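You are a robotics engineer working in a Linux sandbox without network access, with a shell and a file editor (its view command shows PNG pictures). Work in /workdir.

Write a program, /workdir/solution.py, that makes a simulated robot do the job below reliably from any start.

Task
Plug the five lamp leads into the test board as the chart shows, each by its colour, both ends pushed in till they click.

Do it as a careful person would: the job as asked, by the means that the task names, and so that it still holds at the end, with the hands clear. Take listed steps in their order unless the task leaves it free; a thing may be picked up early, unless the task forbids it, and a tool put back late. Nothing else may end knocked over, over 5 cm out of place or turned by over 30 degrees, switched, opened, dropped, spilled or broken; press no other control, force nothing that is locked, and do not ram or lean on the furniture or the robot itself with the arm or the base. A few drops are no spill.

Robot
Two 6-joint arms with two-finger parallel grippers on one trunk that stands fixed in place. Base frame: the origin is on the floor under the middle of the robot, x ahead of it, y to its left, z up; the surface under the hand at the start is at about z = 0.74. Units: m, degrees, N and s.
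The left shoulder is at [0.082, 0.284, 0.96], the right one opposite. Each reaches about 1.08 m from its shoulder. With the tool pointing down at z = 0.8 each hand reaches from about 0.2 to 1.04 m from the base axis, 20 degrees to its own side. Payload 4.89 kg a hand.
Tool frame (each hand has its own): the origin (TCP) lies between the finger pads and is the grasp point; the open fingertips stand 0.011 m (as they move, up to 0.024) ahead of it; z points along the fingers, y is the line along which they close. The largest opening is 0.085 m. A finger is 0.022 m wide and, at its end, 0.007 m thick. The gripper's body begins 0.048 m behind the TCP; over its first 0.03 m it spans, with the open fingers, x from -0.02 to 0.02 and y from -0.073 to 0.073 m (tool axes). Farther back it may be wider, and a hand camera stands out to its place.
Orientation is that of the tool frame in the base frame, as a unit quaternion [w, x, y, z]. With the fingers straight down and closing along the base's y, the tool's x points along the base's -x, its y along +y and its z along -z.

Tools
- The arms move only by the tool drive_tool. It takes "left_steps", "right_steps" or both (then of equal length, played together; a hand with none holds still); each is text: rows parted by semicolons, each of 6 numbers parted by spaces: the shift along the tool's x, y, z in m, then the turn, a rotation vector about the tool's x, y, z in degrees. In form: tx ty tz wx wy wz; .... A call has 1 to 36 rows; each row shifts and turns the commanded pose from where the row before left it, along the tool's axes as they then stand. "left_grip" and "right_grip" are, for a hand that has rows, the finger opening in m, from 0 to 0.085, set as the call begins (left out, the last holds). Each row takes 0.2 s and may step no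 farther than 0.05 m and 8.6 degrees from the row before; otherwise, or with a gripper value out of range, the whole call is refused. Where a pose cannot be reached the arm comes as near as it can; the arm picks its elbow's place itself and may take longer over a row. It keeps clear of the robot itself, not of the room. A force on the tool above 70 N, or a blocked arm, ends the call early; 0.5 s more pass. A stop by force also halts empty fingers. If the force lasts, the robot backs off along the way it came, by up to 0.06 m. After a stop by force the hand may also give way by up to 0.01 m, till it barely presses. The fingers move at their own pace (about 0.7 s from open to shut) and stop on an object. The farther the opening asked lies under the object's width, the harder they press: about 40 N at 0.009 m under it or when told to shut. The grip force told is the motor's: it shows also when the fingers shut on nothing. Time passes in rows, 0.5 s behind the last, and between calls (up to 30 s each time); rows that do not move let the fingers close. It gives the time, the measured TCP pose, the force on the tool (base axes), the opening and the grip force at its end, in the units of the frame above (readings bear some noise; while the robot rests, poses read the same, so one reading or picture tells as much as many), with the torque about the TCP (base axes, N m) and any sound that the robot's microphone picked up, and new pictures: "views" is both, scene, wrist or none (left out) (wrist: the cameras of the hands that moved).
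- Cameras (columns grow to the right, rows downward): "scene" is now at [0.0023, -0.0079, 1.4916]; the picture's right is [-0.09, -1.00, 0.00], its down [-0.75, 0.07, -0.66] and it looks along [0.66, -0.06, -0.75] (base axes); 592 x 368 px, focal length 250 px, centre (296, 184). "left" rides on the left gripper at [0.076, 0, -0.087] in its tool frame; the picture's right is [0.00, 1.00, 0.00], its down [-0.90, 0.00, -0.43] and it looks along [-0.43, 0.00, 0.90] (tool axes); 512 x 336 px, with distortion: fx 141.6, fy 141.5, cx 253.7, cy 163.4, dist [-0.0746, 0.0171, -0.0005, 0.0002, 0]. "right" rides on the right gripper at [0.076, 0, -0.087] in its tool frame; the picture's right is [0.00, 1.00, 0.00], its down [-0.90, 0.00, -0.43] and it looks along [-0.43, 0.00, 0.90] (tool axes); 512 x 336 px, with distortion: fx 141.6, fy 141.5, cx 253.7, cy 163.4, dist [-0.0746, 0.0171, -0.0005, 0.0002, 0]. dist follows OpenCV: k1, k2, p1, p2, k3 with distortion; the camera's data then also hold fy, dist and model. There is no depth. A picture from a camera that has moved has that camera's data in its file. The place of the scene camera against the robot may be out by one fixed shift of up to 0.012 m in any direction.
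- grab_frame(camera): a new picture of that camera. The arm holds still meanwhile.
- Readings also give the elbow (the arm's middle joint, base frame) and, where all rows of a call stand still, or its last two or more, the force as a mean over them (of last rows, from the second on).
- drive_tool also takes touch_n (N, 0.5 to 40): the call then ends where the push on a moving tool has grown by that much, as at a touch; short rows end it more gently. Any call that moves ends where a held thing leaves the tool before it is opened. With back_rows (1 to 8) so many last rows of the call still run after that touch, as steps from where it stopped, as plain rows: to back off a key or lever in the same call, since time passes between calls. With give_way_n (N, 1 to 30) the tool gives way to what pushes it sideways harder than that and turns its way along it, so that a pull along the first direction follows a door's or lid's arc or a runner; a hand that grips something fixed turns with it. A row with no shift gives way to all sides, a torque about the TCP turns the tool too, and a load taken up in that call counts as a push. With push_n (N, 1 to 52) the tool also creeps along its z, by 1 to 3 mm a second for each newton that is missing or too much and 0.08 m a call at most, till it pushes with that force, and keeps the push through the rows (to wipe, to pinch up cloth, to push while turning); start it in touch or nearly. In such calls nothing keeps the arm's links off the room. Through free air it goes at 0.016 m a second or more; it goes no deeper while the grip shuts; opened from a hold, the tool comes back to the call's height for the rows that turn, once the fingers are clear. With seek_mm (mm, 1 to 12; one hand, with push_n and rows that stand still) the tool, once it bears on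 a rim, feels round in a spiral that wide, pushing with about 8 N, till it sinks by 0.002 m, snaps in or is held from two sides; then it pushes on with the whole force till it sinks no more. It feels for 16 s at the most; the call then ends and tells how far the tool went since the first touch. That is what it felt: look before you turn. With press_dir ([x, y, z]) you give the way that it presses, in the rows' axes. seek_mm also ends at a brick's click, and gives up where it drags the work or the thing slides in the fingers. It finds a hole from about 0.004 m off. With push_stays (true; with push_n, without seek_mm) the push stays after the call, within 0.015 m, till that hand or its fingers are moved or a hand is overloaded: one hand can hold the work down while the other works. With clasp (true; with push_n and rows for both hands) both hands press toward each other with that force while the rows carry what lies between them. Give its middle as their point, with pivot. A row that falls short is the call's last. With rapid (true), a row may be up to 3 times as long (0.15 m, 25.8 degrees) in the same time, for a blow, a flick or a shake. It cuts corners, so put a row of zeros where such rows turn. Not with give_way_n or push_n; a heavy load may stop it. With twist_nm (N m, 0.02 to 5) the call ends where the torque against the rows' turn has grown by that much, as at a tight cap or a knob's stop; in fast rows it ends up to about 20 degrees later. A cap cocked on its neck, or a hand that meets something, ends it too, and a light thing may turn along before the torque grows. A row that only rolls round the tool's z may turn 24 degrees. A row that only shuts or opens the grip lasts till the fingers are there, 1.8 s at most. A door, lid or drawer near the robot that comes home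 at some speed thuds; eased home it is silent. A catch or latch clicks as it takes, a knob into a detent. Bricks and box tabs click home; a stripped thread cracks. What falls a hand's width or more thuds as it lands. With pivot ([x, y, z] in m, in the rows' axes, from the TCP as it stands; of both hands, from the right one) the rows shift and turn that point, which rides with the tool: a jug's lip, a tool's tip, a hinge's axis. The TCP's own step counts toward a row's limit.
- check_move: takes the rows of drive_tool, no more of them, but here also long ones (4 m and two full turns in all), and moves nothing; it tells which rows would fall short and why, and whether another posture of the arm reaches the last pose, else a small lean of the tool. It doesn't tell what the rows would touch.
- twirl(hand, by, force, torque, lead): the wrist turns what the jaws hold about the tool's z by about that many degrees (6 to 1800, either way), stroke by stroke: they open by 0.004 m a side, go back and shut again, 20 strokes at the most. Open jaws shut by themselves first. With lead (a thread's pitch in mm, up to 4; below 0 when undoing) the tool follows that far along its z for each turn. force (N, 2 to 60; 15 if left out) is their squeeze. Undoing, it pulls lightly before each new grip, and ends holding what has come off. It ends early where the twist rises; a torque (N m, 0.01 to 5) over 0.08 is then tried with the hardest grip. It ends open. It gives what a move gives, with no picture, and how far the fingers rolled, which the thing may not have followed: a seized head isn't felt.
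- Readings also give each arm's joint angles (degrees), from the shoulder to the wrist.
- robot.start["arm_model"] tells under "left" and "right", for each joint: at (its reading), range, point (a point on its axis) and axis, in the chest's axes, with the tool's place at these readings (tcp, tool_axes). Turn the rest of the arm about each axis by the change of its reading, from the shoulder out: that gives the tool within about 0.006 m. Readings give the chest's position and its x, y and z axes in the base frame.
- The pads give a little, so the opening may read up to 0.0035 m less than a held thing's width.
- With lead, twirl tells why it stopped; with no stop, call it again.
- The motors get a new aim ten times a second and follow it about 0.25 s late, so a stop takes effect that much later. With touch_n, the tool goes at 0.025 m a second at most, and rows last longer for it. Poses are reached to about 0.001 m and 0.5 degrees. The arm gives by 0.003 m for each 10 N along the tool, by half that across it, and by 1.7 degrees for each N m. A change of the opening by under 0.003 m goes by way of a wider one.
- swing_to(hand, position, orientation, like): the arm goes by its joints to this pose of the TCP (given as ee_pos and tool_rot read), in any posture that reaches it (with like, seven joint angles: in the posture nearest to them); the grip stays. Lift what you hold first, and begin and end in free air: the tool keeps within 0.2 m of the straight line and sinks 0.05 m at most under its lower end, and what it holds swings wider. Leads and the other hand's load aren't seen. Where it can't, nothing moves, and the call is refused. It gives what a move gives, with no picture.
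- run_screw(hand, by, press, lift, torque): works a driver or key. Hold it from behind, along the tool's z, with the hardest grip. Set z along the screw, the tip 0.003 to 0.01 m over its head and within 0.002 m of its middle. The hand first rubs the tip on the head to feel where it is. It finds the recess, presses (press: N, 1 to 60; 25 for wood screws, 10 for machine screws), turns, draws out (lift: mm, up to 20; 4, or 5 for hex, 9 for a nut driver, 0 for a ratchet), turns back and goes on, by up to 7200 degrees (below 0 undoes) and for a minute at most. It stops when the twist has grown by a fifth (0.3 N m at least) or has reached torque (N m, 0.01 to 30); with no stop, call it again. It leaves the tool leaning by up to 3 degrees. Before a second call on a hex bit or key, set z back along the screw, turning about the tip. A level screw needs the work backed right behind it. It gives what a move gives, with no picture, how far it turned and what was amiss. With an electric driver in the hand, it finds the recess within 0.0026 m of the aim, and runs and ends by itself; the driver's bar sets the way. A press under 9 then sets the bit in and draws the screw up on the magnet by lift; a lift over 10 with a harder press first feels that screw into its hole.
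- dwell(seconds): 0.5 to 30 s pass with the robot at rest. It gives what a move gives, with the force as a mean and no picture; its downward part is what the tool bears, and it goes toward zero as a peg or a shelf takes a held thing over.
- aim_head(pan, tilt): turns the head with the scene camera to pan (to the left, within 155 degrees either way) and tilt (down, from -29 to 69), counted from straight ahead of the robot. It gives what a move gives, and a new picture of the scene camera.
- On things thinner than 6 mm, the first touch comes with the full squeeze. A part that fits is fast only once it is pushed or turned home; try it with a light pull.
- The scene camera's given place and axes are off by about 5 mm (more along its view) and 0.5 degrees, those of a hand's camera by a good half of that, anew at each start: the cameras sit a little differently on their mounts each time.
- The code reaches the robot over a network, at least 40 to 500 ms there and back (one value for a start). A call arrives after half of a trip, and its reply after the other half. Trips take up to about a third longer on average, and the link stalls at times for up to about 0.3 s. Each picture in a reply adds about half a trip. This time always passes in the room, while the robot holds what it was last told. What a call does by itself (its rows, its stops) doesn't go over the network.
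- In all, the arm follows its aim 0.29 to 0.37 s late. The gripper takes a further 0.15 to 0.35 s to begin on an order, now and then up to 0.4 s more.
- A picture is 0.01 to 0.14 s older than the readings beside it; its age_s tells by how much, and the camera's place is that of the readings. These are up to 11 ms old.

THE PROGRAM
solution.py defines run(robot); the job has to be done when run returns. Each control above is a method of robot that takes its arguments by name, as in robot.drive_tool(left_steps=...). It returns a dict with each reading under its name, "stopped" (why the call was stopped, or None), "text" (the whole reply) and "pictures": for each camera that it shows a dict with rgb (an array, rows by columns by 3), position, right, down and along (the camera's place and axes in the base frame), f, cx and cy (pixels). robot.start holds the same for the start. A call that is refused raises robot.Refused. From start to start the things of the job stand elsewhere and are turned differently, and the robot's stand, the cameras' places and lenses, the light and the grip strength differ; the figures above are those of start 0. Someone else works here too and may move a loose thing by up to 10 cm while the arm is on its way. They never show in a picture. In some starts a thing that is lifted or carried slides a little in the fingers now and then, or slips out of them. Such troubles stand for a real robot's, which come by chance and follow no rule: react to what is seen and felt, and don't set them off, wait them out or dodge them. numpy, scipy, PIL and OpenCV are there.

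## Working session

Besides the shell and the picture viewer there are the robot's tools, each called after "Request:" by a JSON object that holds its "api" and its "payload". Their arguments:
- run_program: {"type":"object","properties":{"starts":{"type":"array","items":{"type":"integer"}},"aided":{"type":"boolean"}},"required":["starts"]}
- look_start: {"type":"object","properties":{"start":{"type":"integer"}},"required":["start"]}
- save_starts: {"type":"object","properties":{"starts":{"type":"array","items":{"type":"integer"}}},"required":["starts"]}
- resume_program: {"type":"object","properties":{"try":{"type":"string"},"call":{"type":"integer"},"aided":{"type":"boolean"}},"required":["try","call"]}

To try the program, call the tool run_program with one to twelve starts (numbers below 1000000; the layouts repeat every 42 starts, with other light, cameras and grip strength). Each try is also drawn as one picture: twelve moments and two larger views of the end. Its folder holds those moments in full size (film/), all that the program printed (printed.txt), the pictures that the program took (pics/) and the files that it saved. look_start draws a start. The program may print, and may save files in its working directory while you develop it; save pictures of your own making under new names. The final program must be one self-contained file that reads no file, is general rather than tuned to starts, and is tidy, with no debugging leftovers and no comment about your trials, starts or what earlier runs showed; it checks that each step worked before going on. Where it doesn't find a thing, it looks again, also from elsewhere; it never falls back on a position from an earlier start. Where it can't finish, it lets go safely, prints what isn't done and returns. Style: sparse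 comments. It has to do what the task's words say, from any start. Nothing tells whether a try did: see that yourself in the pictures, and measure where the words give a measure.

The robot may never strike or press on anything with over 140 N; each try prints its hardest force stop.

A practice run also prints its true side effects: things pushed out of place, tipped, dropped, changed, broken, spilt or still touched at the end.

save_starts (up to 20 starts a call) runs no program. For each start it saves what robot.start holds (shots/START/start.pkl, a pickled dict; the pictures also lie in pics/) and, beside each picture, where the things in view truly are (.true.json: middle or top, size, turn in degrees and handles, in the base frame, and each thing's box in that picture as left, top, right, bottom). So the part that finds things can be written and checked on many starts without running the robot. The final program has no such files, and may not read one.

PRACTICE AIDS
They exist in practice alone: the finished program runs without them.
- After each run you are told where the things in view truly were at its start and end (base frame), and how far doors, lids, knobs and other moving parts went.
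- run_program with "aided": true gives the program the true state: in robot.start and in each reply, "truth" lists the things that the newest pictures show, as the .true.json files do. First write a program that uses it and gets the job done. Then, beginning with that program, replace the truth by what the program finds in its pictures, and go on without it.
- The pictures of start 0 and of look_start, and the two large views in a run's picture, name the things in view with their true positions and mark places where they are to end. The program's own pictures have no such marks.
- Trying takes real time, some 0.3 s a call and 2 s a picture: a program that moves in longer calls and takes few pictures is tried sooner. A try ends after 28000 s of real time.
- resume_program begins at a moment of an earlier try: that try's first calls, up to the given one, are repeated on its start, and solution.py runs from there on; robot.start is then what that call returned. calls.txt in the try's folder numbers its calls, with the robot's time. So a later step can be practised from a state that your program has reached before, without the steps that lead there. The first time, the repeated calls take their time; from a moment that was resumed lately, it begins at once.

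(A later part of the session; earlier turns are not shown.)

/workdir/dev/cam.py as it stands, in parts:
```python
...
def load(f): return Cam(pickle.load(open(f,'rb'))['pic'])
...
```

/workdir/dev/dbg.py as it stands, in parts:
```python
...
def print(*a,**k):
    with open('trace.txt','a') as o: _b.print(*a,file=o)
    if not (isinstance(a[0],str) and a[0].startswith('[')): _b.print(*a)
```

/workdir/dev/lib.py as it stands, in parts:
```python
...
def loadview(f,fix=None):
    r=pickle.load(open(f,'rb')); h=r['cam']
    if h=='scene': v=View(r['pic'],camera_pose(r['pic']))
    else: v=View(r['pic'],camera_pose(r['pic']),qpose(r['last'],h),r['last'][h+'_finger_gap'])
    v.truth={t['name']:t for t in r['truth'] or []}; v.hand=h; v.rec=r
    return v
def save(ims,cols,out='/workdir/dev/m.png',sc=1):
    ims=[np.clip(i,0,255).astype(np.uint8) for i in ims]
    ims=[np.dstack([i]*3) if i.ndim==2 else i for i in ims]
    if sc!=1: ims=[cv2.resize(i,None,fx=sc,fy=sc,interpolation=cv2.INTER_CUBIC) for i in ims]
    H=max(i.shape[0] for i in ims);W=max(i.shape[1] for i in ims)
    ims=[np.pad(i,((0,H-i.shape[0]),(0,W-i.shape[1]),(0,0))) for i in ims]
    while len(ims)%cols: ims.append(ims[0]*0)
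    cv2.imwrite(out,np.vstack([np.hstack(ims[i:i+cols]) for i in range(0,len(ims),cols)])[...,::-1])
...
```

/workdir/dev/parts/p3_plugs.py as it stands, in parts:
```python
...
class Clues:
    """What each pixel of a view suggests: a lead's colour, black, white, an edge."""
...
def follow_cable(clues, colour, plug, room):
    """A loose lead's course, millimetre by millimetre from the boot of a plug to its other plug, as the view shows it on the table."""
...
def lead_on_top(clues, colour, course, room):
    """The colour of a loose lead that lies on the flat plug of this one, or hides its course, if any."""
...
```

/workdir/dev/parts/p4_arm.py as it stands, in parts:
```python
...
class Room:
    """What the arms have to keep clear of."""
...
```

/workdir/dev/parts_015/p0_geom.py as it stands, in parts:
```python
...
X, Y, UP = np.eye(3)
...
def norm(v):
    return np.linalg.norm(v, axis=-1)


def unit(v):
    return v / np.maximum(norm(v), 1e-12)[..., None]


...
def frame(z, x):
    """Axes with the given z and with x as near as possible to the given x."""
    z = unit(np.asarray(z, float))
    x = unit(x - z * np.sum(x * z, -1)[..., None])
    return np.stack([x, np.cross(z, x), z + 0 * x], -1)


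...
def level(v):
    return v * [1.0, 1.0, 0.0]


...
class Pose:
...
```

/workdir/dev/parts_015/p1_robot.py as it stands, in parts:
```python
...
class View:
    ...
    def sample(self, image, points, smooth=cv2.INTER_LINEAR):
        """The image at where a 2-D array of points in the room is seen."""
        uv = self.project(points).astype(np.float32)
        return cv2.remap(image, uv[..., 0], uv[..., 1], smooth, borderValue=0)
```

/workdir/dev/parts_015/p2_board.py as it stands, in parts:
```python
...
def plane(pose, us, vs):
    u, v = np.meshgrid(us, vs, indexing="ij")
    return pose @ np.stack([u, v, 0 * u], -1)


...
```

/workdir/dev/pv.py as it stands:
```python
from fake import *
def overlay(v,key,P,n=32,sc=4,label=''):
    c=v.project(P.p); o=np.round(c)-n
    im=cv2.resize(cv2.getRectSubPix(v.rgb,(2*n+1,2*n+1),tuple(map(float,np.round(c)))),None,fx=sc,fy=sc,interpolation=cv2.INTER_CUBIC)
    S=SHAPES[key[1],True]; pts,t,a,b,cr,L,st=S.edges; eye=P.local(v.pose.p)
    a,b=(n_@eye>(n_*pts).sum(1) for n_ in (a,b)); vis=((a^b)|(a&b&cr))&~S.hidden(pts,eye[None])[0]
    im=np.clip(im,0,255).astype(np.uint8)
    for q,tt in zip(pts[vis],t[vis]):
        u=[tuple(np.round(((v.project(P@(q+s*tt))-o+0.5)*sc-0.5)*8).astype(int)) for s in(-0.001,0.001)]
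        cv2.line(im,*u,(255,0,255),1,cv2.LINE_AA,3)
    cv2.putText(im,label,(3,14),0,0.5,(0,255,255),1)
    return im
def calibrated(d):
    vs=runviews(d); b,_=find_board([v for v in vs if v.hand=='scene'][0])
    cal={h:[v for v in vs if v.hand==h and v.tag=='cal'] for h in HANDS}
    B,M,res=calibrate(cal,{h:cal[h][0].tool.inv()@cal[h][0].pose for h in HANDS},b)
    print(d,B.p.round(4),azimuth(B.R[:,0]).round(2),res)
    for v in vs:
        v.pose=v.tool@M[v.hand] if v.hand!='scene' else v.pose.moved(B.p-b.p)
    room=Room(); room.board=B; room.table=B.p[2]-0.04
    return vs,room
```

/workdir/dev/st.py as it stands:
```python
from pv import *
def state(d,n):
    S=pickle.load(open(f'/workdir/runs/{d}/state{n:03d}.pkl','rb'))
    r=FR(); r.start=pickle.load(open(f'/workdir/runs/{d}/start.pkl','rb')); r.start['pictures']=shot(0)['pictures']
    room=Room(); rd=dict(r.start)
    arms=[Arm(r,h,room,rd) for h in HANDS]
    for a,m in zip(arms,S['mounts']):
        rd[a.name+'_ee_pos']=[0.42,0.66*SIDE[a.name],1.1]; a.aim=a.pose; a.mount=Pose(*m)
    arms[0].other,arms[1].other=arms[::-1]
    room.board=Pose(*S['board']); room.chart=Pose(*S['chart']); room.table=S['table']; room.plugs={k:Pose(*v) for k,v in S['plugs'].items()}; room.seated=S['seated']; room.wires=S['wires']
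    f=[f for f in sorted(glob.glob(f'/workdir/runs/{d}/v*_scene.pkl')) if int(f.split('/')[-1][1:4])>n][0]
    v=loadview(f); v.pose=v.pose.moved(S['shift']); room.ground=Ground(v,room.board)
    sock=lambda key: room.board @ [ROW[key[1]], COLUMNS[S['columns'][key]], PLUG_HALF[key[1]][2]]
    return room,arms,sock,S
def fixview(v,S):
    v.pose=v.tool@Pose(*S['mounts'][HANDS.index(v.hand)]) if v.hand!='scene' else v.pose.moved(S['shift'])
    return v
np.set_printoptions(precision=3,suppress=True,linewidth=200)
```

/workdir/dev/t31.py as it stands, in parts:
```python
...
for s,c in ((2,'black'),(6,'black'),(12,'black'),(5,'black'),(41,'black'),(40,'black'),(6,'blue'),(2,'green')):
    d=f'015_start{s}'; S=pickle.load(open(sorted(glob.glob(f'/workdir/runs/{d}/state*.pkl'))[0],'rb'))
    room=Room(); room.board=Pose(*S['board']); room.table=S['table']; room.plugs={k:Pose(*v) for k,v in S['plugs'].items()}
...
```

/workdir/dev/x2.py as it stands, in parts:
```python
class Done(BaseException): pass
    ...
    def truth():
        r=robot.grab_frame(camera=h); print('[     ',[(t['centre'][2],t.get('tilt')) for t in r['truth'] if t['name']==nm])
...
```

View /workdir/dev/m.png

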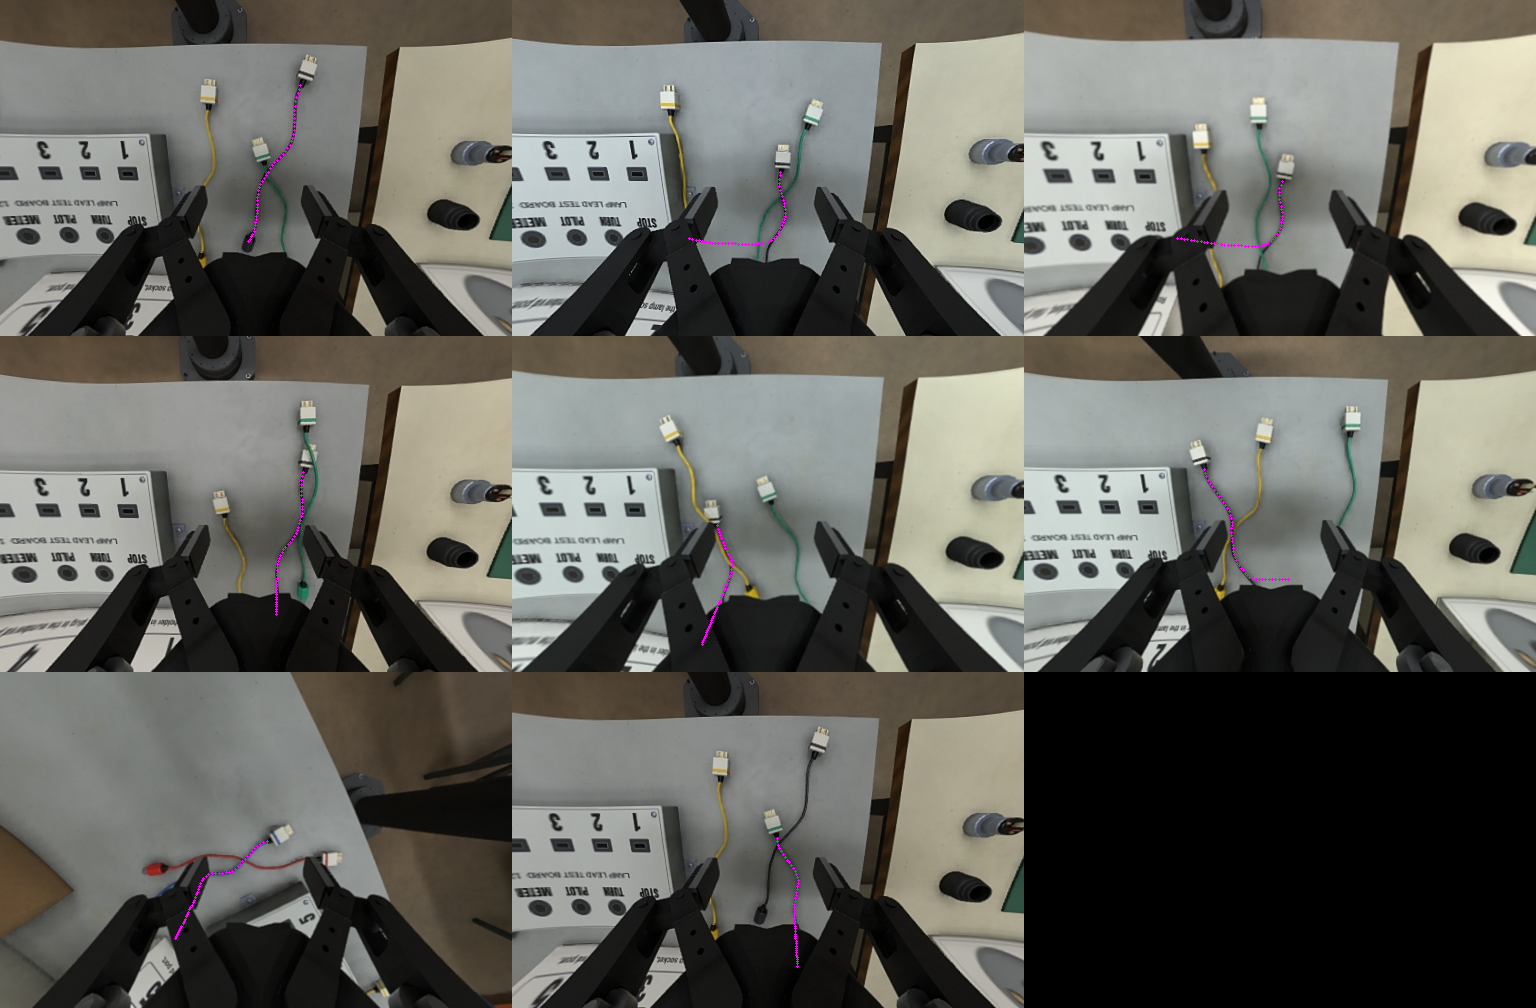

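Request:
{"api": "run_program", "payload": {"starts": [1,3,4,5,6,8,9,12,16,18,22,29], "aided": true}}

```text
start 1: the program ran to its end; ended at 221 s after 64 calls; force stops 0; side effects: none; picture: runs/018_start1/film.png
truly, at the start (base frame, m): red lamp lead middle [0.751, -0.288, 0.744]; red holder plug middle [0.903, -0.287, 0.75], turned -90.0 degrees; red banded flat plug middle [0.601, -0.289, 0.747], turned -90.0 degrees; yellow lamp lead middle [0.741, 0.12, 0.744]; yellow holder plug middle [0.88, 0.179, 0.75], turned -67.0 degrees; yellow banded flat plug middle [0.603, 0.062, 0.747], turned -67.0 degrees; green lamp lead middle [0.82, 0.275, 0.745]; green holder plug middle [0.963, 0.322, 0.75], turned -74.0 degrees; green banded flat plug middle [0.686, 0.21, 0.748], turned -59.0 degrees; blue lamp lead middle [0.887, -0.358, 0.744]; blue holder plug middle [1.028, -0.413, 0.75], turned -111.0 degrees; blue banded flat plug middle [0.747, -0.304, 0.747], turned -111.0 degrees; black lamp lead middle [0.747, 0.272, 0.744]; black holder plug middle [0.896, 0.252, 0.75], turned -95.0 degrees; black banded flat plug middle [0.6, 0.298, 0.747], turned -99.0 degrees
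truly, at the end (base frame, m): red lamp lead middle [0.751, -0.288, 0.744]; red banded flat plug middle [0.601, -0.289, 0.747], turned -90.0 degrees; yellow lamp lead middle [0.741, 0.12, 0.744]; yellow holder plug middle [0.88, 0.179, 0.75], turned -67.0 degrees; yellow banded flat plug middle [0.603, 0.062, 0.747], turned -67.0 degrees; green lamp lead middle [0.82, 0.275, 0.745]; green holder plug middle [0.963, 0.322, 0.75], turned -74.0 degrees; green banded flat plug middle [0.686, 0.21, 0.748], turned -59.0 degrees; blue lamp lead middle [0.887, -0.358, 0.744]; blue holder plug middle [1.028, -0.413, 0.75], turned -111.0 degrees; blue banded flat plug middle [0.747, -0.304, 0.747], turned -111.0 degrees; black lamp lead middle [0.747, 0.272, 0.744]; black holder plug middle [0.896, 0.252, 0.75], turned -95.0 degrees; black banded flat plug middle [0.6, 0.298, 0.747], turned -99.0 degrees; wiring chart middle [1.052, -0.032, 0.873], turned -89.0 degrees; lamp holder middle [0.71, 0.58, 0.76], turned -90.0 degrees
['black<green']
CAP; seated 0
real 566 cpu 92

start 3: the program ran to its end; ended at 214 s after 63 calls; force stops 0; side effects: none; picture: runs/018_start3/film.png
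truly, at the start (base frame, m): red lamp lead middle [0.613, -0.342, 0.744]; red holder plug middle [0.757, -0.386, 0.75], turned -107.0 degrees; red banded flat plug middle [0.469, -0.299, 0.747], turned -107.0 degrees; yellow lamp lead middle [0.75, 0.25, 0.744]; yellow holder plug middle [0.901, 0.252, 0.75], turned -87.0 degrees; yellow banded flat plug middle [0.601, 0.238, 0.747], turned -87.0 degrees; green lamp lead middle [0.71, 0.411, 0.744]; green holder plug middle [0.861, 0.422, 0.75], turned -86.0 degrees; green banded flat plug middle [0.56, 0.4, 0.747], turned -86.0 degrees; blue lamp lead middle [0.666, -0.221, 0.744]; blue holder plug middle [0.817, -0.229, 0.75], turned -93.0 degrees; blue banded flat plug middle [0.517, -0.213, 0.747], turned -93.0 degrees; black lamp lead middle [0.605, 0.258, 0.746]; black holder plug middle [0.756, 0.241, 0.75], turned -95.0 degrees; black banded flat plug middle [0.456, 0.268, 0.747], turned -95.0 degrees; wiring chart middle [0.932, 0.011, 0.873], turned -93.0 degrees
truly, at the end (base frame, m): red lamp lead middle [0.613, -0.342, 0.744]; red holder plug middle [0.757, -0.386, 0.75], turned -107.0 degrees; red banded flat plug middle [0.469, -0.299, 0.747], turned -107.0 degrees; yellow lamp lead middle [0.75, 0.25, 0.744]; yellow holder plug middle [0.901, 0.252, 0.75], turned -87.0 degrees; yellow banded flat plug middle [0.601, 0.238, 0.747], turned -87.0 degrees; green lamp lead middle [0.71, 0.411, 0.744]; green holder plug middle [0.861, 0.422, 0.75], turned -86.0 degrees; green banded flat plug middle [0.56, 0.4, 0.747], turned -86.0 degrees; blue lamp lead middle [0.666, -0.221, 0.744]; blue holder plug middle [0.817, -0.229, 0.75], turned -93.0 degrees; blue banded flat plug middle [0.517, -0.213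, 0.747], turned -93.0 degrees; black lamp lead middle [0.605, 0.258, 0.746]; black holder plug middle [0.756, 0.241, 0.75], turned -95.0 degrees; black banded flat plug middle [0.456, 0.268, 0.747], turned -95.0 degrees; wiring chart middle [0.932, 0.011, 0.873], turned -93.0 degrees
['yellow<black']
CAP; seated 0
real 581 cpu 97

start 4: the program ran to its end; ended at 249 s after 72 calls; force stops 0; side effects: none; picture: runs/018_start4/film.png
truly, at the start (base frame, m): red lamp lead middle [0.686, -0.424, 0.744]; red holder plug middle [0.836, -0.41, 0.75], turned -85.0 degrees; red banded flat plug middle [0.536, -0.438, 0.747], turned -85.0 degrees; yellow lamp lead middle [0.584, 0.146, 0.744]; yellow holder plug middle [0.731, 0.178, 0.75], turned -77.0 degrees; yellow banded flat plug middle [0.437, 0.113, 0.747], turned -77.0 degrees; green lamp lead middle [0.686, 0.304, 0.744]; green holder plug middle [0.836, 0.273, 0.75], turned -97.0 degrees; green banded flat plug middle [0.537, 0.312, 0.747], turned -97.0 degrees; blue lamp lead middle [0.656, -0.315, 0.744]; blue holder plug middle [0.806, -0.334, 0.75], turned -97.0 degrees; blue banded flat plug middle [0.507, -0.297, 0.747], turned -97.0 degrees; black lamp lead middle [0.608, 0.263, 0.744]; black holder plug middle [0.759, 0.28, 0.75], turned -83.0 degrees; black banded flat plug middle [0.459, 0.246, 0.747], turned -83.0 degrees
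truly, at the end (base frame, m): red lamp lead middle [0.686, -0.424, 0.744]; red banded flat plug middle [0.536, -0.438, 0.747], turned -85.0 degrees; yellow lamp lead middle [0.584, 0.146, 0.744]; yellow holder plug middle [0.731, 0.178, 0.75], turned -77.0 degrees; yellow banded flat plug middle [0.437, 0.113, 0.747], turned -77.0 degrees; green lamp lead middle [0.686, 0.304, 0.744]; green holder plug middle [0.836, 0.273, 0.75], turned -97.0 degrees; green banded flat plug middle [0.537, 0.312, 0.747], turned -97.0 degrees; blue lamp lead middle [0.656, -0.315, 0.744]; blue banded flat plug middle [0.507, -0.297, 0.747], turned -97.0 degrees; black lamp lead middle [0.608, 0.263, 0.744]; black holder plug middle [0.759, 0.28, 0.75], turned -83.0 degrees; black banded flat plug middle [0.459, 0.246, 0.747], turned -83.0 degrees; coiled holder lead middle [0.57, -0.7, 0.749], turned -60.0 degrees; lamp holder middle [0.56, 0.58, 0.76], turned -90.0 degrees; dust boot middle [0.67, 0.57, 0.755], turned -90.0 degrees
['green<black']
CAP; seated 0
real 604 cpu 103

start 5: the program ran to its end; ended at 240 s after 74 calls; force stops 0; side effects: none; picture: runs/018_start5/film.png
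truly, at the start (base frame, m): red lamp lead middle [0.817, -0.364, 0.744]; red holder plug middle [0.967, -0.371, 0.75], turned -93.0 degrees; red banded flat plug middle [0.667, -0.356, 0.747], turned -93.0 degrees; yellow lamp lead middle [0.876, 0.195, 0.744]; yellow holder plug middle [1.024, 0.223, 0.75], turned -79.0 degrees; yellow banded flat plug middle [0.729, 0.167, 0.747], turned -79.0 degrees; green lamp lead middle [0.747, 0.302, 0.751]; green holder plug middle [0.899, 0.309, 0.75], turned -87.0 degrees; green banded flat plug middle [0.599, 0.293, 0.748], turned -87.0 degrees; blue lamp lead middle [0.901, -0.328, 0.744]; blue holder plug middle [1.044, -0.375, 0.75], turned -108.0 degrees; blue banded flat plug middle [0.758, -0.283, 0.747], turned -108.0 degrees; black lamp lead middle [0.806, 0.278, 0.744]; black holder plug middle [0.956, 0.257, 0.75], turned -98.0 degrees; black banded flat plug middle [0.658, 0.298, 0.747], turned -98.0 degrees
truly, at the end (base frame, m): red lamp lead middle [0.817, -0.364, 0.744]; red holder plug middle [0.967, -0.371, 0.75], turned -93.0 degrees; red banded flat plug middle [0.667, -0.356, 0.747], turned -93.0 degrees; yellow lamp lead middle [0.876, 0.195, 0.744]; yellow holder plug middle [1.024, 0.223, 0.75], turned -79.0 degrees; yellow banded flat plug middle [0.729, 0.167, 0.747], turned -79.0 degrees; green lamp lead middle [0.747, 0.302, 0.751]; green holder plug middle [0.899, 0.309, 0.75], turned -87.0 degrees; green banded flat plug middle [0.599, 0.293, 0.748], turned -87.0 degrees; blue lamp lead middle [0.901, -0.328, 0.744]; blue holder plug middle [1.044, -0.375, 0.75], turned -108.0 degrees; blue banded flat plug middle [0.758, -0.283, 0.747], turned -108.0 degrees; black lamp lead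 middle [0.806, 0.278, 0.744]; black holder plug middle [0.956, 0.257, 0.75], turned -98.0 degrees; black banded flat plug middle [0.658, 0.298, 0.747], turned -98.0 degrees; dust boot middle [0.82, 0.57, 0.755], turned -90.0 degrees
['black<green']
CAP; seated 0
real 601 cpu 102

start 6: the program ran to its end; ended at 223 s after 62 calls; force stops 0; side effects: none; picture: runs/018_start6/film.png
truly, at the start (base frame, m): red lamp lead middle [0.654, -0.271, 0.744]; red holder plug middle [0.79, -0.333, 0.75], turned -110.0 degrees; red banded flat plug middle [0.52, -0.205, 0.747], turned -115.0 degrees; yellow lamp lead middle [0.681, 0.133, 0.746]; yellow holder plug middle [0.829, 0.111, 0.75], turned -94.0 degrees; yellow banded flat plug middle [0.529, 0.129, 0.747], turned -93.0 degrees; green lamp lead middle [0.694, 0.288, 0.744]; green holder plug middle [0.836, 0.238, 0.75], turned -110.0 degrees; green banded flat plug middle [0.552, 0.338, 0.747], turned -110.0 degrees; blue lamp lead middle [0.723, -0.282, 0.745]; blue holder plug middle [0.874, -0.295, 0.75], turned -98.0 degrees; blue banded flat plug middle [0.574, -0.281, 0.748], turned -88.0 degrees; black lamp lead middle [0.766, 0.284, 0.745]; black holder plug middle [0.916, 0.274, 0.75], turned -94.0 degrees; black banded flat plug middle [0.616, 0.295, 0.748], turned -94.0 degrees; coiled holder lead middle [0.62, -0.65, 0.749], turned -60.0 degrees
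truly, at the end (base frame, m): red lamp lead middle [0.654, -0.271, 0.744]; red holder plug middle [0.79, -0.333, 0.75], turned -110.0 degrees; red banded flat plug middle [0.52, -0.205, 0.747], turned -115.0 degrees; yellow lamp lead middle [0.681, 0.133, 0.746]; yellow holder plug middle [0.829, 0.111, 0.75], turned -94.0 degrees; yellow banded flat plug middle [0.529, 0.129, 0.747], turned -93.0 degrees; green lamp lead middle [0.694, 0.288, 0.744]; green holder plug middle [0.836, 0.238, 0.75], turned -110.0 degrees; green banded flat plug middle [0.552, 0.338, 0.747], turned -110.0 degrees; blue lamp lead middle [0.723, -0.282, 0.745]; blue holder plug middle [0.874, -0.295, 0.75], turned -98.0 degrees; blue banded flat plug middle [0.574, -0.281, 0.748], turned -88.0 degrees; black lamp lead middle [0.766, 0.284, 0.745]; black holder plug middle [0.916, 0.274, 0.75], turned -94.0 degrees; black banded flat plug middle [0.616, 0.295, 0.748], turned -94.0 degrees; wiring chart middle [0.985, -0.012, 0.873], turned -97.0 degrees
truly, parts that move: brown mailer left inner wall turns from 90 (shut) to 0 (open) degrees: -0 at the start, -0 to -0 on the way, -0 at the end
[]
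CAP; seated 0
real 577 cpu 91

start 8: the program ran to its end; ended at 237 s after 64 calls; force stops 0; side effects: none; picture: runs/018_start8/film.png
truly, at the start (base frame, m): red lamp lead middle [0.698, -0.27, 0.744]; red holder plug middle [0.849, -0.269, 0.75], turned -90.0 degrees; red banded flat plug middle [0.548, -0.271, 0.747], turned -90.0 degrees; yellow lamp lead middle [0.692, 0.259, 0.744]; yellow holder plug middle [0.842, 0.28, 0.75], turned -82.0 degrees; yellow banded flat plug middle [0.544, 0.237, 0.747], turned -82.0 degrees; green lamp lead middle [0.799, 0.429, 0.744]; green holder plug middle [0.943, 0.386, 0.75], turned -107.0 degrees; green banded flat plug middle [0.655, 0.472, 0.747], turned -107.0 degrees; blue lamp lead middle [0.715, -0.189, 0.744]; blue holder plug middle [0.865, -0.18, 0.75], turned -86.0 degrees; blue banded flat plug middle [0.565, -0.198, 0.747], turned -86.0 degrees; black lamp lead middle [0.697, 0.435, 0.744]; black holder plug middle [0.847, 0.421, 0.75], turned -95.0 degrees; black banded flat plug middle [0.548, 0.449, 0.747], turned -95.0 degrees; lamp holder middle [0.66, 0.73, 0.76], turned -90.0 degrees
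truly, at the end (base frame, m): red lamp lead middle [0.698, -0.27, 0.744]; red banded flat plug middle [0.548, -0.271, 0.747], turned -90.0 degrees; yellow lamp lead middle [0.692, 0.259, 0.744]; yellow holder plug middle [0.842, 0.28, 0.75], turned -82.0 degrees; yellow banded flat plug middle [0.544, 0.237, 0.747], turned -82.0 degrees; green lamp lead middle [0.799, 0.429, 0.744]; green holder plug middle [0.943, 0.386, 0.75], turned -107.0 degrees; green banded flat plug middle [0.655, 0.472, 0.747], turned -107.0 degrees; blue lamp lead middle [0.715, -0.189, 0.744]; blue holder plug middle [0.865, -0.18, 0.75], turned -86.0 degrees; blue banded flat plug middle [0.565, -0.198, 0.747], turned -86.0 degrees; black lamp lead middle [0.697, 0.435, 0.744]; black holder plug middle [0.847, 0.421, 0.75], turned -95.0 degrees; black banded flat plug middle [0.548, 0.449, 0.747], turned -95.0 degrees; brown mailer left front ear middle [0.582, -0.748, 0.741], turned to -0.0 degrees (shut 90.0, open 0.0); dust boot middle [0.77, 0.72, 0.755], turned -90.0 degrees
truly, parts that move: brown mailer left front ear turns from 90 (shut) to 0 (open) degrees: -0 at the start, -0 to -0 on the way, -0 at the end; brown mailer left inner wall turns from 90 (shut) to 0 (open) degrees: -0 at the start, -0 to -0 on the way, -0 at the end; brown mailer left wall top turns from 90 (shut) to 0 (open) degrees: -0 at the start, -0 to -0 on the way, -0 at the end; brown mailer front wall turns from 90 (shut) to 0 (open) degrees: 0 at the start, 0 to 0 on the way, 0 at the end
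['green<black']
CAP; seated 0
real 598 cpu 95

start 9: the program ran to its end; ended at 218 s after 63 calls; force stops 0; side effects: none; picture: runs/018_start9/film.png
truly, at the start (base frame, m): red lamp lead middle [0.735, -0.475, 0.744]; red holder plug middle [0.882, -0.44, 0.75], turned -76.0 degrees; red banded flat plug middle [0.589, -0.511, 0.747], turned -76.0 degrees; yellow lamp lead middle [0.83, 0.151, 0.75]; yellow holder plug middle [0.972, 0.204, 0.75], turned -66.0 degrees; yellow banded flat plug middle [0.698, 0.082, 0.747], turned -66.0 degrees; green lamp lead middle [0.739, 0.198, 0.744]; green holder plug middle [0.883, 0.244, 0.75], turned -73.0 degrees; green banded flat plug middle [0.596, 0.153, 0.747], turned -73.0 degrees; blue lamp lead middle [0.738, -0.408, 0.744]; blue holder plug middle [0.888, -0.393, 0.75], turned -84.0 degrees; blue banded flat plug middle [0.589, -0.423, 0.747], turned -84.0 degrees; black lamp lead middle [0.701, 0.087, 0.751]; black holder plug middle [0.837, 0.149, 0.75], turned -67.0 degrees; black banded flat plug middle [0.56, 0.032, 0.747], turned -67.0 degrees; lamp holder middle [0.66, 0.53, 0.76], turned -90.0 degrees
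truly, at the end (base frame, m): red lamp lead middle [0.735, -0.475, 0.744]; red holder plug middle [0.882, -0.44, 0.75], turned -76.0 degrees; red banded flat plug middle [0.589, -0.511, 0.747], turned -76.0 degrees; yellow lamp lead middle [0.83, 0.151, 0.75]; yellow holder plug middle [0.972, 0.204, 0.75], turned -66.0 degrees; yellow banded flat plug middle [0.698, 0.082, 0.747], turned -66.0 degrees; green lamp lead middle [0.739, 0.198, 0.744]; green holder plug middle [0.883, 0.244, 0.75], turned -73.0 degrees; green banded flat plug middle [0.596, 0.153, 0.747], turned -73.0 degrees; blue lamp lead middle [0.738, -0.408, 0.744]; blue banded flat plug middle [0.589, -0.423, 0.747], turned -84.0 degrees; black lamp lead middle [0.701, 0.087, 0.751]; black holder plug middle [0.837, 0.149, 0.75], turned -67.0 degrees; black banded flat plug middle [0.56, 0.032, 0.747], turned -67.0 degrees; dust boot middle [0.77, 0.52, 0.755], turned -90.0 degrees; wiring chart middle [1.033, -0.118, 0.873], turned -82.0 degrees
truly, parts that move: brown mailer left inner wall turns from 90 (shut) to 0 (open) degrees: -0 at the start, -0 to -0 on the way, -0 at the end
['yellow<black']
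CAP; seated 0
real 552 cpu 90

start 12: the program ran to its end; ended at 240 s after 63 calls; force stops 0; side effects: none; picture: runs/018_start12/film.png
truly, at the start (base frame, m): red lamp lead middle [0.733, -0.336, 0.744]; red holder plug middle [0.881, -0.37, 0.75], turned -103.0 degrees; red banded flat plug middle [0.587, -0.302, 0.747], turned -103.0 degrees; yellow lamp lead middle [0.834, 0.21, 0.744]; yellow holder plug middle [0.985, 0.211, 0.75], turned -89.0 degrees; yellow banded flat plug middle [0.684, 0.208, 0.747], turned -89.0 degrees; green lamp lead middle [0.799, 0.292, 0.744]; green holder plug middle [0.951, 0.293, 0.75], turned -90.0 degrees; green banded flat plug middle [0.649, 0.291, 0.747], turned -90.0 degrees; blue lamp lead middle [0.778, -0.17, 0.744]; blue holder plug middle [0.925, -0.201, 0.75], turned -104.0 degrees; blue banded flat plug middle [0.633, -0.128, 0.747], turned -104.0 degrees; black lamp lead middle [0.876, 0.301, 0.744]; black holder plug middle [1.024, 0.273, 0.75], turned -101.0 degrees; black banded flat plug middle [0.728, 0.329, 0.747], turned -101.0 degrees
truly, at the end (base frame, m): red lamp lead middle [0.733, -0.336, 0.744]; red banded flat plug middle [0.587, -0.302, 0.747], turned -103.0 degrees; yellow lamp lead middle [0.834, 0.21, 0.744]; yellow holder plug middle [0.985, 0.211, 0.75], turned -89.0 degrees; yellow banded flat plug middle [0.684, 0.208, 0.747], turned -89.0 degrees; green lamp lead middle [0.799, 0.292, 0.744]; green holder plug middle [0.951, 0.293, 0.75], turned -90.0 degrees; green banded flat plug middle [0.649, 0.291, 0.747], turned -90.0 degrees; blue lamp lead middle [0.778, -0.17, 0.744]; blue banded flat plug middle [0.633, -0.128, 0.747], turned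 -104.0 degrees; black lamp lead middle [0.876, 0.301, 0.744]; black holder plug middle [1.024, 0.273, 0.75], turned -101.0 degrees; black banded flat plug middle [0.728, 0.329, 0.747], turned -101.0 degrees; wiring chart middle [1.069, -0.077, 0.873], turned -88.0 degrees; dust boot middle [0.82, 0.67, 0.755], turned -90.0 degrees; brown mailer left front ear middle [0.632, -0.798, 0.741], turned to -0.0 degrees (shut 90.0, open 0.0)
truly, parts that move: brown mailer left front ear turns from 90 (shut) to 0 (open) degrees: -0 at the start, -0 to -0 on the way, -0 at the end; brown mailer left inner wall turns from 90 (shut) to 0 (open) degrees: -0 at the start, -0 to -0 on the way, -0 at the end
['black<green']
CAP; seated 0
real 578 cpu 94

start 16: the program ran to its end; ended at 212 s after 63 calls; force stops 0; side effects: none; picture: runs/018_start16/film.png
truly, at the start (base frame, m): red lamp lead middle [0.775, -0.367, 0.744]; red holder plug middle [0.925, -0.385, 0.75], turned -97.0 degrees; red banded flat plug middle [0.626, -0.349, 0.747], turned -97.0 degrees; yellow lamp lead middle [0.653, 0.137, 0.744]; yellow holder plug middle [0.804, 0.134, 0.75], turned -91.0 degrees; yellow banded flat plug middle [0.503, 0.139, 0.747], turned -91.0 degrees; green lamp lead middle [0.68, 0.305, 0.744]; green holder plug middle [0.83, 0.285, 0.75], turned -97.0 degrees; green banded flat plug middle [0.531, 0.324, 0.747], turned -97.0 degrees; blue lamp lead middle [0.666, -0.293, 0.744]; blue holder plug middle [0.817, -0.284, 0.75], turned -86.0 degrees; blue banded flat plug middle [0.516, -0.303, 0.747], turned -86.0 degrees; black lamp lead middle [0.758, 0.276, 0.752]; black holder plug middle [0.906, 0.297, 0.75], turned -82.0 degrees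; black banded flat plug middle [0.608, 0.254, 0.747], turned -82.0 degrees; lamp holder middle [0.61, 0.58, 0.76], turned -90.0 degrees
truly, at the end (base frame, m): red lamp lead middle [0.775, -0.367, 0.744]; red holder plug middle [0.925, -0.385, 0.75], turned -97.0 degrees; red banded flat plug middle [0.626, -0.349, 0.747], turned -97.0 degrees; yellow lamp lead middle [0.653, 0.137, 0.744]; yellow holder plug middle [0.804, 0.134, 0.75], turned -91.0 degrees; yellow banded flat plug middle [0.503, 0.139, 0.747], turned -91.0 degrees; green lamp lead middle [0.68, 0.305, 0.744]; green holder plug middle [0.83, 0.285, 0.75], turned -97.0 degrees; green banded flat plug middle [0.531, 0.324, 0.747], turned -97.0 degrees; blue lamp lead middle [0.666, -0.293, 0.744]; blue holder plug middle [0.817, -0.284, 0.75], turned -86.0 degrees; blue banded flat plug middle [0.516, -0.303, 0.747], turned -86.0 degrees; black lamp lead middle [0.758, 0.276, 0.752]; black holder plug middle [0.906, 0.297, 0.75], turned -82.0 degrees; black banded flat plug middle [0.608, 0.254, 0.747], turned -82.0 degrees; dust boot middle [0.72, 0.57, 0.755], turned -90.0 degrees
['black<green']
CAP; seated 0
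real 562 cpu 91

start 18: the program ran to its end; ended at 590 s after 192 calls; force stops 0; side effects: none; picture: runs/018_start18/film.png
truly, at the start (base frame, m): red lamp lead middle [0.777, -0.258, 0.745]; red holder plug middle [0.925, -0.227, 0.75], turned -78.0 degrees; red banded flat plug middle [0.631, -0.29, 0.748], turned -77.0 degrees; yellow lamp lead middle [0.641, 0.251, 0.744]; yellow holder plug middle [0.79, 0.276, 0.75], turned -80.0 degrees; yellow banded flat plug middle [0.493, 0.226, 0.747], turned -80.0 degrees; green lamp lead middle [0.752, 0.356, 0.747]; green holder plug middle [0.897, 0.318, 0.75], turned -106.0 degrees; green banded flat plug middle [0.608, 0.404, 0.747], turned -107.0 degrees; blue lamp lead middle [0.693, -0.262, 0.744]; blue holder plug middle [0.844, -0.269, 0.75], turned -92.0 degrees; blue banded flat plug middle [0.543, -0.255, 0.747], turned -93.0 degrees; black lamp lead middle [0.692, 0.328, 0.744]; black holder plug middle [0.842, 0.341, 0.75], turned -85.0 degrees; black banded flat plug middle [0.542, 0.315, 0.747], turned -85.0 degrees; dust boot middle [0.72, 0.67, 0.755], turned -90.0 degrees
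truly, at the end (base frame, m): red lamp lead middle [0.777, -0.258, 0.745]; red holder plug middle [0.925, -0.227, 0.75], turned -78.0 degrees; red banded flat plug middle [0.631, -0.29, 0.748], turned -77.0 degrees; yellow lamp lead middle [0.641, 0.251, 0.744]; yellow holder plug middle [0.79, 0.276, 0.75], turned -80.0 degrees; yellow banded flat plug middle [0.493, 0.226, 0.747], turned -80.0 degrees; green lamp lead middle [0.752, 0.356, 0.747]; green holder plug middle [0.897, 0.318, 0.75], turned -106.0 degrees; green banded flat plug middle [0.608, 0.404, 0.747], turned -107.0 degrees; blue lamp lead middle [0.693, -0.262, 0.744]; blue holder plug middle [0.844, -0.269, 0.75], turned -92.0 degrees; blue banded flat plug middle [0.543, -0.255, 0.747], turned -93.0 degrees; black lamp lead middle [0.692, 0.328, 0.744]; black holder plug middle [0.842, 0.341, 0.75], turned -85.0 degrees; black banded flat plug middle [0.542, 0.315, 0.747], turned -85.0 degrees; lamp holder middle [0.61, 0.68, 0.76], turned -90.0 degrees
truly, parts that move: brown mailer left front ear turns from 90 (shut) to 0 (open) degrees: -0 at the start, -0 to -0 on the way, -0 at the end
black the black flat plug was not found
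['blue<red']
CAP; seated 0
real 902 cpu 200

start 22: the program ran to its end; ended at 321 s after 92 calls; force stops 0; side effects: none; picture: runs/018_start22/film.png
truly, at the start (base frame, m): red lamp lead middle [0.659, -0.385, 0.744]; red holder plug middle [0.809, -0.369, 0.75], turned -84.0 degrees; red banded flat plug middle [0.51, -0.401, 0.747], turned -84.0 degrees; yellow lamp lead middle [0.642, 0.178, 0.744]; yellow holder plug middle [0.789, 0.213, 0.75], turned -77.0 degrees; yellow banded flat plug middle [0.496, 0.143, 0.747], turned -77.0 degrees; green lamp lead middle [0.552, 0.3, 0.744]; green holder plug middle [0.703, 0.292, 0.75], turned -93.0 degrees; green banded flat plug middle [0.402, 0.307, 0.747], turned -93.0 degrees; blue lamp lead middle [0.562, -0.316, 0.744]; blue holder plug middle [0.705, -0.366, 0.75], turned -109.0 degrees; blue banded flat plug middle [0.421, -0.266, 0.747], turned -109.0 degrees; black lamp lead middle [0.657, 0.274, 0.744]; black holder plug middle [0.806, 0.298, 0.75], turned -81.0 degrees; black banded flat plug middle [0.509, 0.25, 0.747], turned -81.0 degrees; dust boot middle [0.62, 0.57, 0.755], turned -90.0 degrees
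truly, at the end (base frame, m): red lamp lead middle [0.659, -0.385, 0.744]; red holder plug middle [0.809, -0.369, 0.75], turned -84.0 degrees; red banded flat plug middle [0.51, -0.401, 0.747], turned -84.0 degrees; yellow lamp lead middle [0.642, 0.178, 0.744]; yellow holder plug middle [0.789, 0.213, 0.75], turned -77.0 degrees; yellow banded flat plug middle [0.496, 0.143, 0.747], turned -77.0 degrees; green lamp lead middle [0.552, 0.3, 0.744]; green holder plug middle [0.703, 0.292, 0.75], turned -93.0 degrees; green banded flat plug middle [0.402, 0.307, 0.747], turned -93.0 degrees; blue lamp lead middle [0.562, -0.316, 0.744]; blue holder plug middle [0.705, -0.366, 0.75], turned -109.0 degrees; blue banded flat plug middle [0.421, -0.266, 0.747], turned -109.0 degrees; black lamp lead middle [0.657, 0.274, 0.744]; black holder plug middle [0.806, 0.298, 0.75], turned -81.0 degrees; black banded flat plug middle [0.509, 0.25, 0.747], turned -81.0 degrees; dust boot middle [0.62, 0.57, 0.755], turned -90.0 degrees
[]
CAP; seated 0
real 673 cpu 123

start 29: the program ran to its end; ended at 211 s after 62 calls; force stops 0; side effects: none; picture: runs/018_start29/film.png
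truly, at the start (base frame, m): red lamp lead middle [0.644, -0.404, 0.744]; red holder plug middle [0.795, -0.416, 0.75], turned -94.0 degrees; red banded flat plug middle [0.495, -0.394, 0.748], turned -94.0 degrees; yellow lamp lead middle [0.631, 0.144, 0.744]; yellow holder plug middle [0.776, 0.185, 0.75], turned -74.0 degrees; yellow banded flat plug middle [0.487, 0.102, 0.747], turned -74.0 degrees; green lamp lead middle [0.632, 0.239, 0.744]; green holder plug middle [0.783, 0.258, 0.75], turned -80.0 degrees; green banded flat plug middle [0.486, 0.207, 0.747], turned -80.0 degrees; blue lamp lead middle [0.551, -0.373, 0.744]; blue holder plug middle [0.696, -0.328, 0.75], turned -72.0 degrees; blue banded flat plug middle [0.408, -0.418, 0.747], turned -72.0 degrees; black lamp lead middle [0.545, 0.222, 0.744]; black holder plug middle [0.695, 0.231, 0.75], turned -86.0 degrees; black banded flat plug middle [0.395, 0.212, 0.747], turned -86.0 degrees; wiring chart middle [0.87, -0.12, 0.873], turned -95.0 degrees
truly, at the end (base frame, m): red lamp lead middle [0.644, -0.404, 0.744]; red holder plug middle [0.795, -0.416, 0.75], turned -94.0 degrees; red banded flat plug middle [0.495, -0.394, 0.748], turned -94.0 degrees; yellow lamp lead middle [0.631, 0.144, 0.744]; yellow holder plug middle [0.776, 0.185, 0.75], turned -74.0 degrees; yellow banded flat plug middle [0.487, 0.102, 0.747], turned -74.0 degrees; green lamp lead middle [0.632, 0.239, 0.744]; green holder plug middle [0.783, 0.258, 0.75], turned -80.0 degrees; green banded flat plug middle [0.486, 0.207, 0.747], turned -80.0 degrees; blue lamp lead middle [0.551, -0.373, 0.744]; blue holder plug middle [0.696, -0.328, 0.75], turned -72.0 degrees; blue banded flat plug middle [0.408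, -0.418, 0.747], turned -72.0 degrees; black lamp lead middle [0.545, 0.222, 0.744]; black holder plug middle [0.695, 0.231, 0.75], turned -86.0 degrees; black banded flat plug middle [0.395, 0.212, 0.747], turned -86.0 degrees; coiled holder lead middle [0.52, -0.7, 0.749], turned -60.0 degrees
['blue<red', 'black<green']
CAP; seated 0
real 546 cpu 97
```

```bash
cd /workdir/dev; cat > t32.py <<'EOF'
from st import *
import lib
LOG=[]
lib.TRACE=lambda *a: LOG.append(a)
ims=[]; show=sys.argv[1].split(',') if len(sys.argv)>1 else []
for d in sorted(glob.glob('/workdir/runs/018_*'),key=lambda d:int(d.split('start')[1])):
    s=d.split('start')[1]; o=[]
    for f in sorted(glob.glob(d+'/state*.pkl')):
        S=pickle.load(open(f,'rb')); c=S['c']
        room=Room(); room.board=Pose(*S['board']); room.table=S['table']; room.plugs={k:Pose(*v) for k,v in S['plugs'].items()}
        v=fixview(loadview(glob.glob(d+'/v%03d_*.pkl'%S['n'])[0]),S); P=room.plugs[c,'flat']
        cl=Clues(v); co=follow_cable(cl,c,P,room); top=lead_on_top(cl,c,co,room); a=LOG[-1]
        t=v.truth.get(c+' holder plug'); e=norm(level(co[-12]-t['centre']))*1e3 if t else -1
        o.append('%s e%.0f v%.2f %s'%(c[:3],e,a[4],','.join('%s%.1f'%(k[:3],x) for k,x in a[2].items() if x)))
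        if s+c[:3] in show:
            mid=co[144]; ax=unit(level(co[-1]-co[0]))
            pts=plane(Pose([*mid[:2],S['table']+0.004],frame(UP,ax)),np.arange(0.19,-0.19,-0.0006),np.arange(0.045,-0.045,-0.0006))
            im=np.clip(v.sample(v.rgb,pts,cv2.INTER_CUBIC),0,255).astype(np.uint8).copy()
            for q in co[::12]:
                l=(q-mid)@frame(UP,ax); im[min(633,max(0,int((0.19-l[0])/0.0006))),min(149,max(0,int((0.045-l[1])/0.0006)))]=(255,0,255)
            cv2.putText(im,s+c[:3]+'<'+(top or '')[:3],(4,16),0,0.55,(255,0,255),2); ims.append(im)
    print(s,' | '.join(o))
if ims: save(ims,len(ims))
EOF
python t32.py 1bla,3yel,4gre,6gre,6red,8gre,9yel,9bla,16bla,16gre,18blu,29bla,29gre; grep -v "^$" ../runs/018_start18/fits.txt | grep "black', 'flat" | head -12
```

```text
1 blu e13 v1.00  | red e11 v1.00  | bla e10 v1.00 gre5.0 | gre e12 v1.00  | yel e11 v1.00 
3 blu e11 v1.00  | red e12 v1.00  | bla e12 v1.00  | gre e12 v1.00  | yel e10 v1.00 bla6.0
4 blu e11 v1.00  | red e12 v1.00  | bla e10 v1.00  | gre e12 v1.00 bla3.0 | yel e12 v1.00 
5 blu e12 v1.00  | red e11 v1.00  | bla e10 v1.00 gre15.5 | gre e10 v1.00  | yel e12 v1.00 
6 blu e12 v1.00  | red e11 v1.00 blu1.0 | bla e11 v1.00  | gre e13 v1.00 bla1.0 | yel e17 v1.00 
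8 blu e12 v1.00  | red e11 v1.00  | bla e11 v1.00  | gre e12 v1.00 bla3.0 | yel e12 v1.00 
9 blu e12 v1.00  | red e13 v1.00  | bla e10 v1.00  | gre e13 v1.00  | yel e11 v1.00 bla7.5
12 blu e13 v1.00  | red e12 v1.00  | bla e11 v1.00 gre7.0 | gre e13 v1.00  | yel e11 v1.00 
16 blu e12 v1.00  | red e12 v1.00  | bla e8 v1.00 gre5.0 | gre e12 v1.00  | yel e11 v1.00 
18 blu e12 v1.00 red5.0 | red e12 v1.00  | gre e12 v1.00  | yel e11 v1.00 
22 blu e12 v1.00  | red e11 v1.00  | bla e11 v1.00  | gre e13 v1.00  | yel e11 v1.00 
29 blu e12 v1.00 red5.0 | red e13 v1.00  | bla e56 v0.99 gre7.0 | gre e13 v1.00  | yel e11 v1.00 
24 survey ('black', 'flat') n7200 [-0.2666  0.2352 -0.0317] [117.  -2.  -0.] [0.39]
26 survey ('black', 'flat') n7200 [ 0.1548  0.3361 -0.0314] [96. -7. -0.] [0.36]
29 survey ('black', 'flat') n7200 [ 0.0037 -0.1753 -0.0305] [ -26.    0. -359.] [0.33]
31 survey ('black', 'flat') n7200 [-0.2148 -0.251  -0.0327] [  -5.   -0. -360.] [0.36]
35 locate_blue_flat ('black', 'flat') n4950 [-0.1261 -0.278  -0.0329] [172.  -0.  -0.] [0.29 0.17]
41 locate_red_flat ('black', 'flat') n6150 [-0.1258 -0.2781 -0.033 ] [162.  -0.  -0.] [0.29 0.25]
46 locate_black_flat ('black', 'flat') n7200 [-0.1239  0.1548 -0.0323] [ 164.    0. -359.] [0.3]
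48 locate_black_flat ('black', 'flat') n14400 [-0.0534  0.0257  0.0078] [90. -1. -0.] [0.33]
50 locate_black_flat ('black', 'flat') n9720 [-0.048   0.0369  0.0126] [ -93.   -0. -247.] [0.46]
52 locate_black_flat ('black', 'flat') n2376 [-0.0453  0.0387  0.007 ] [ -88.    0. -360.] [0.36 0.33]
54 locate_black_flat ('black', 'flat') n2286 [-0.0448  0.0389  0.0074] [ -87.   -1. -360.] [0.34 0.33 0.19]
56 locate_black_flat ('black', 'flat') n2256 [-0.0426  0.0386  0.007 ] [ -89.    0. -360.] [0.3  0.31 0.15 0.23]
```

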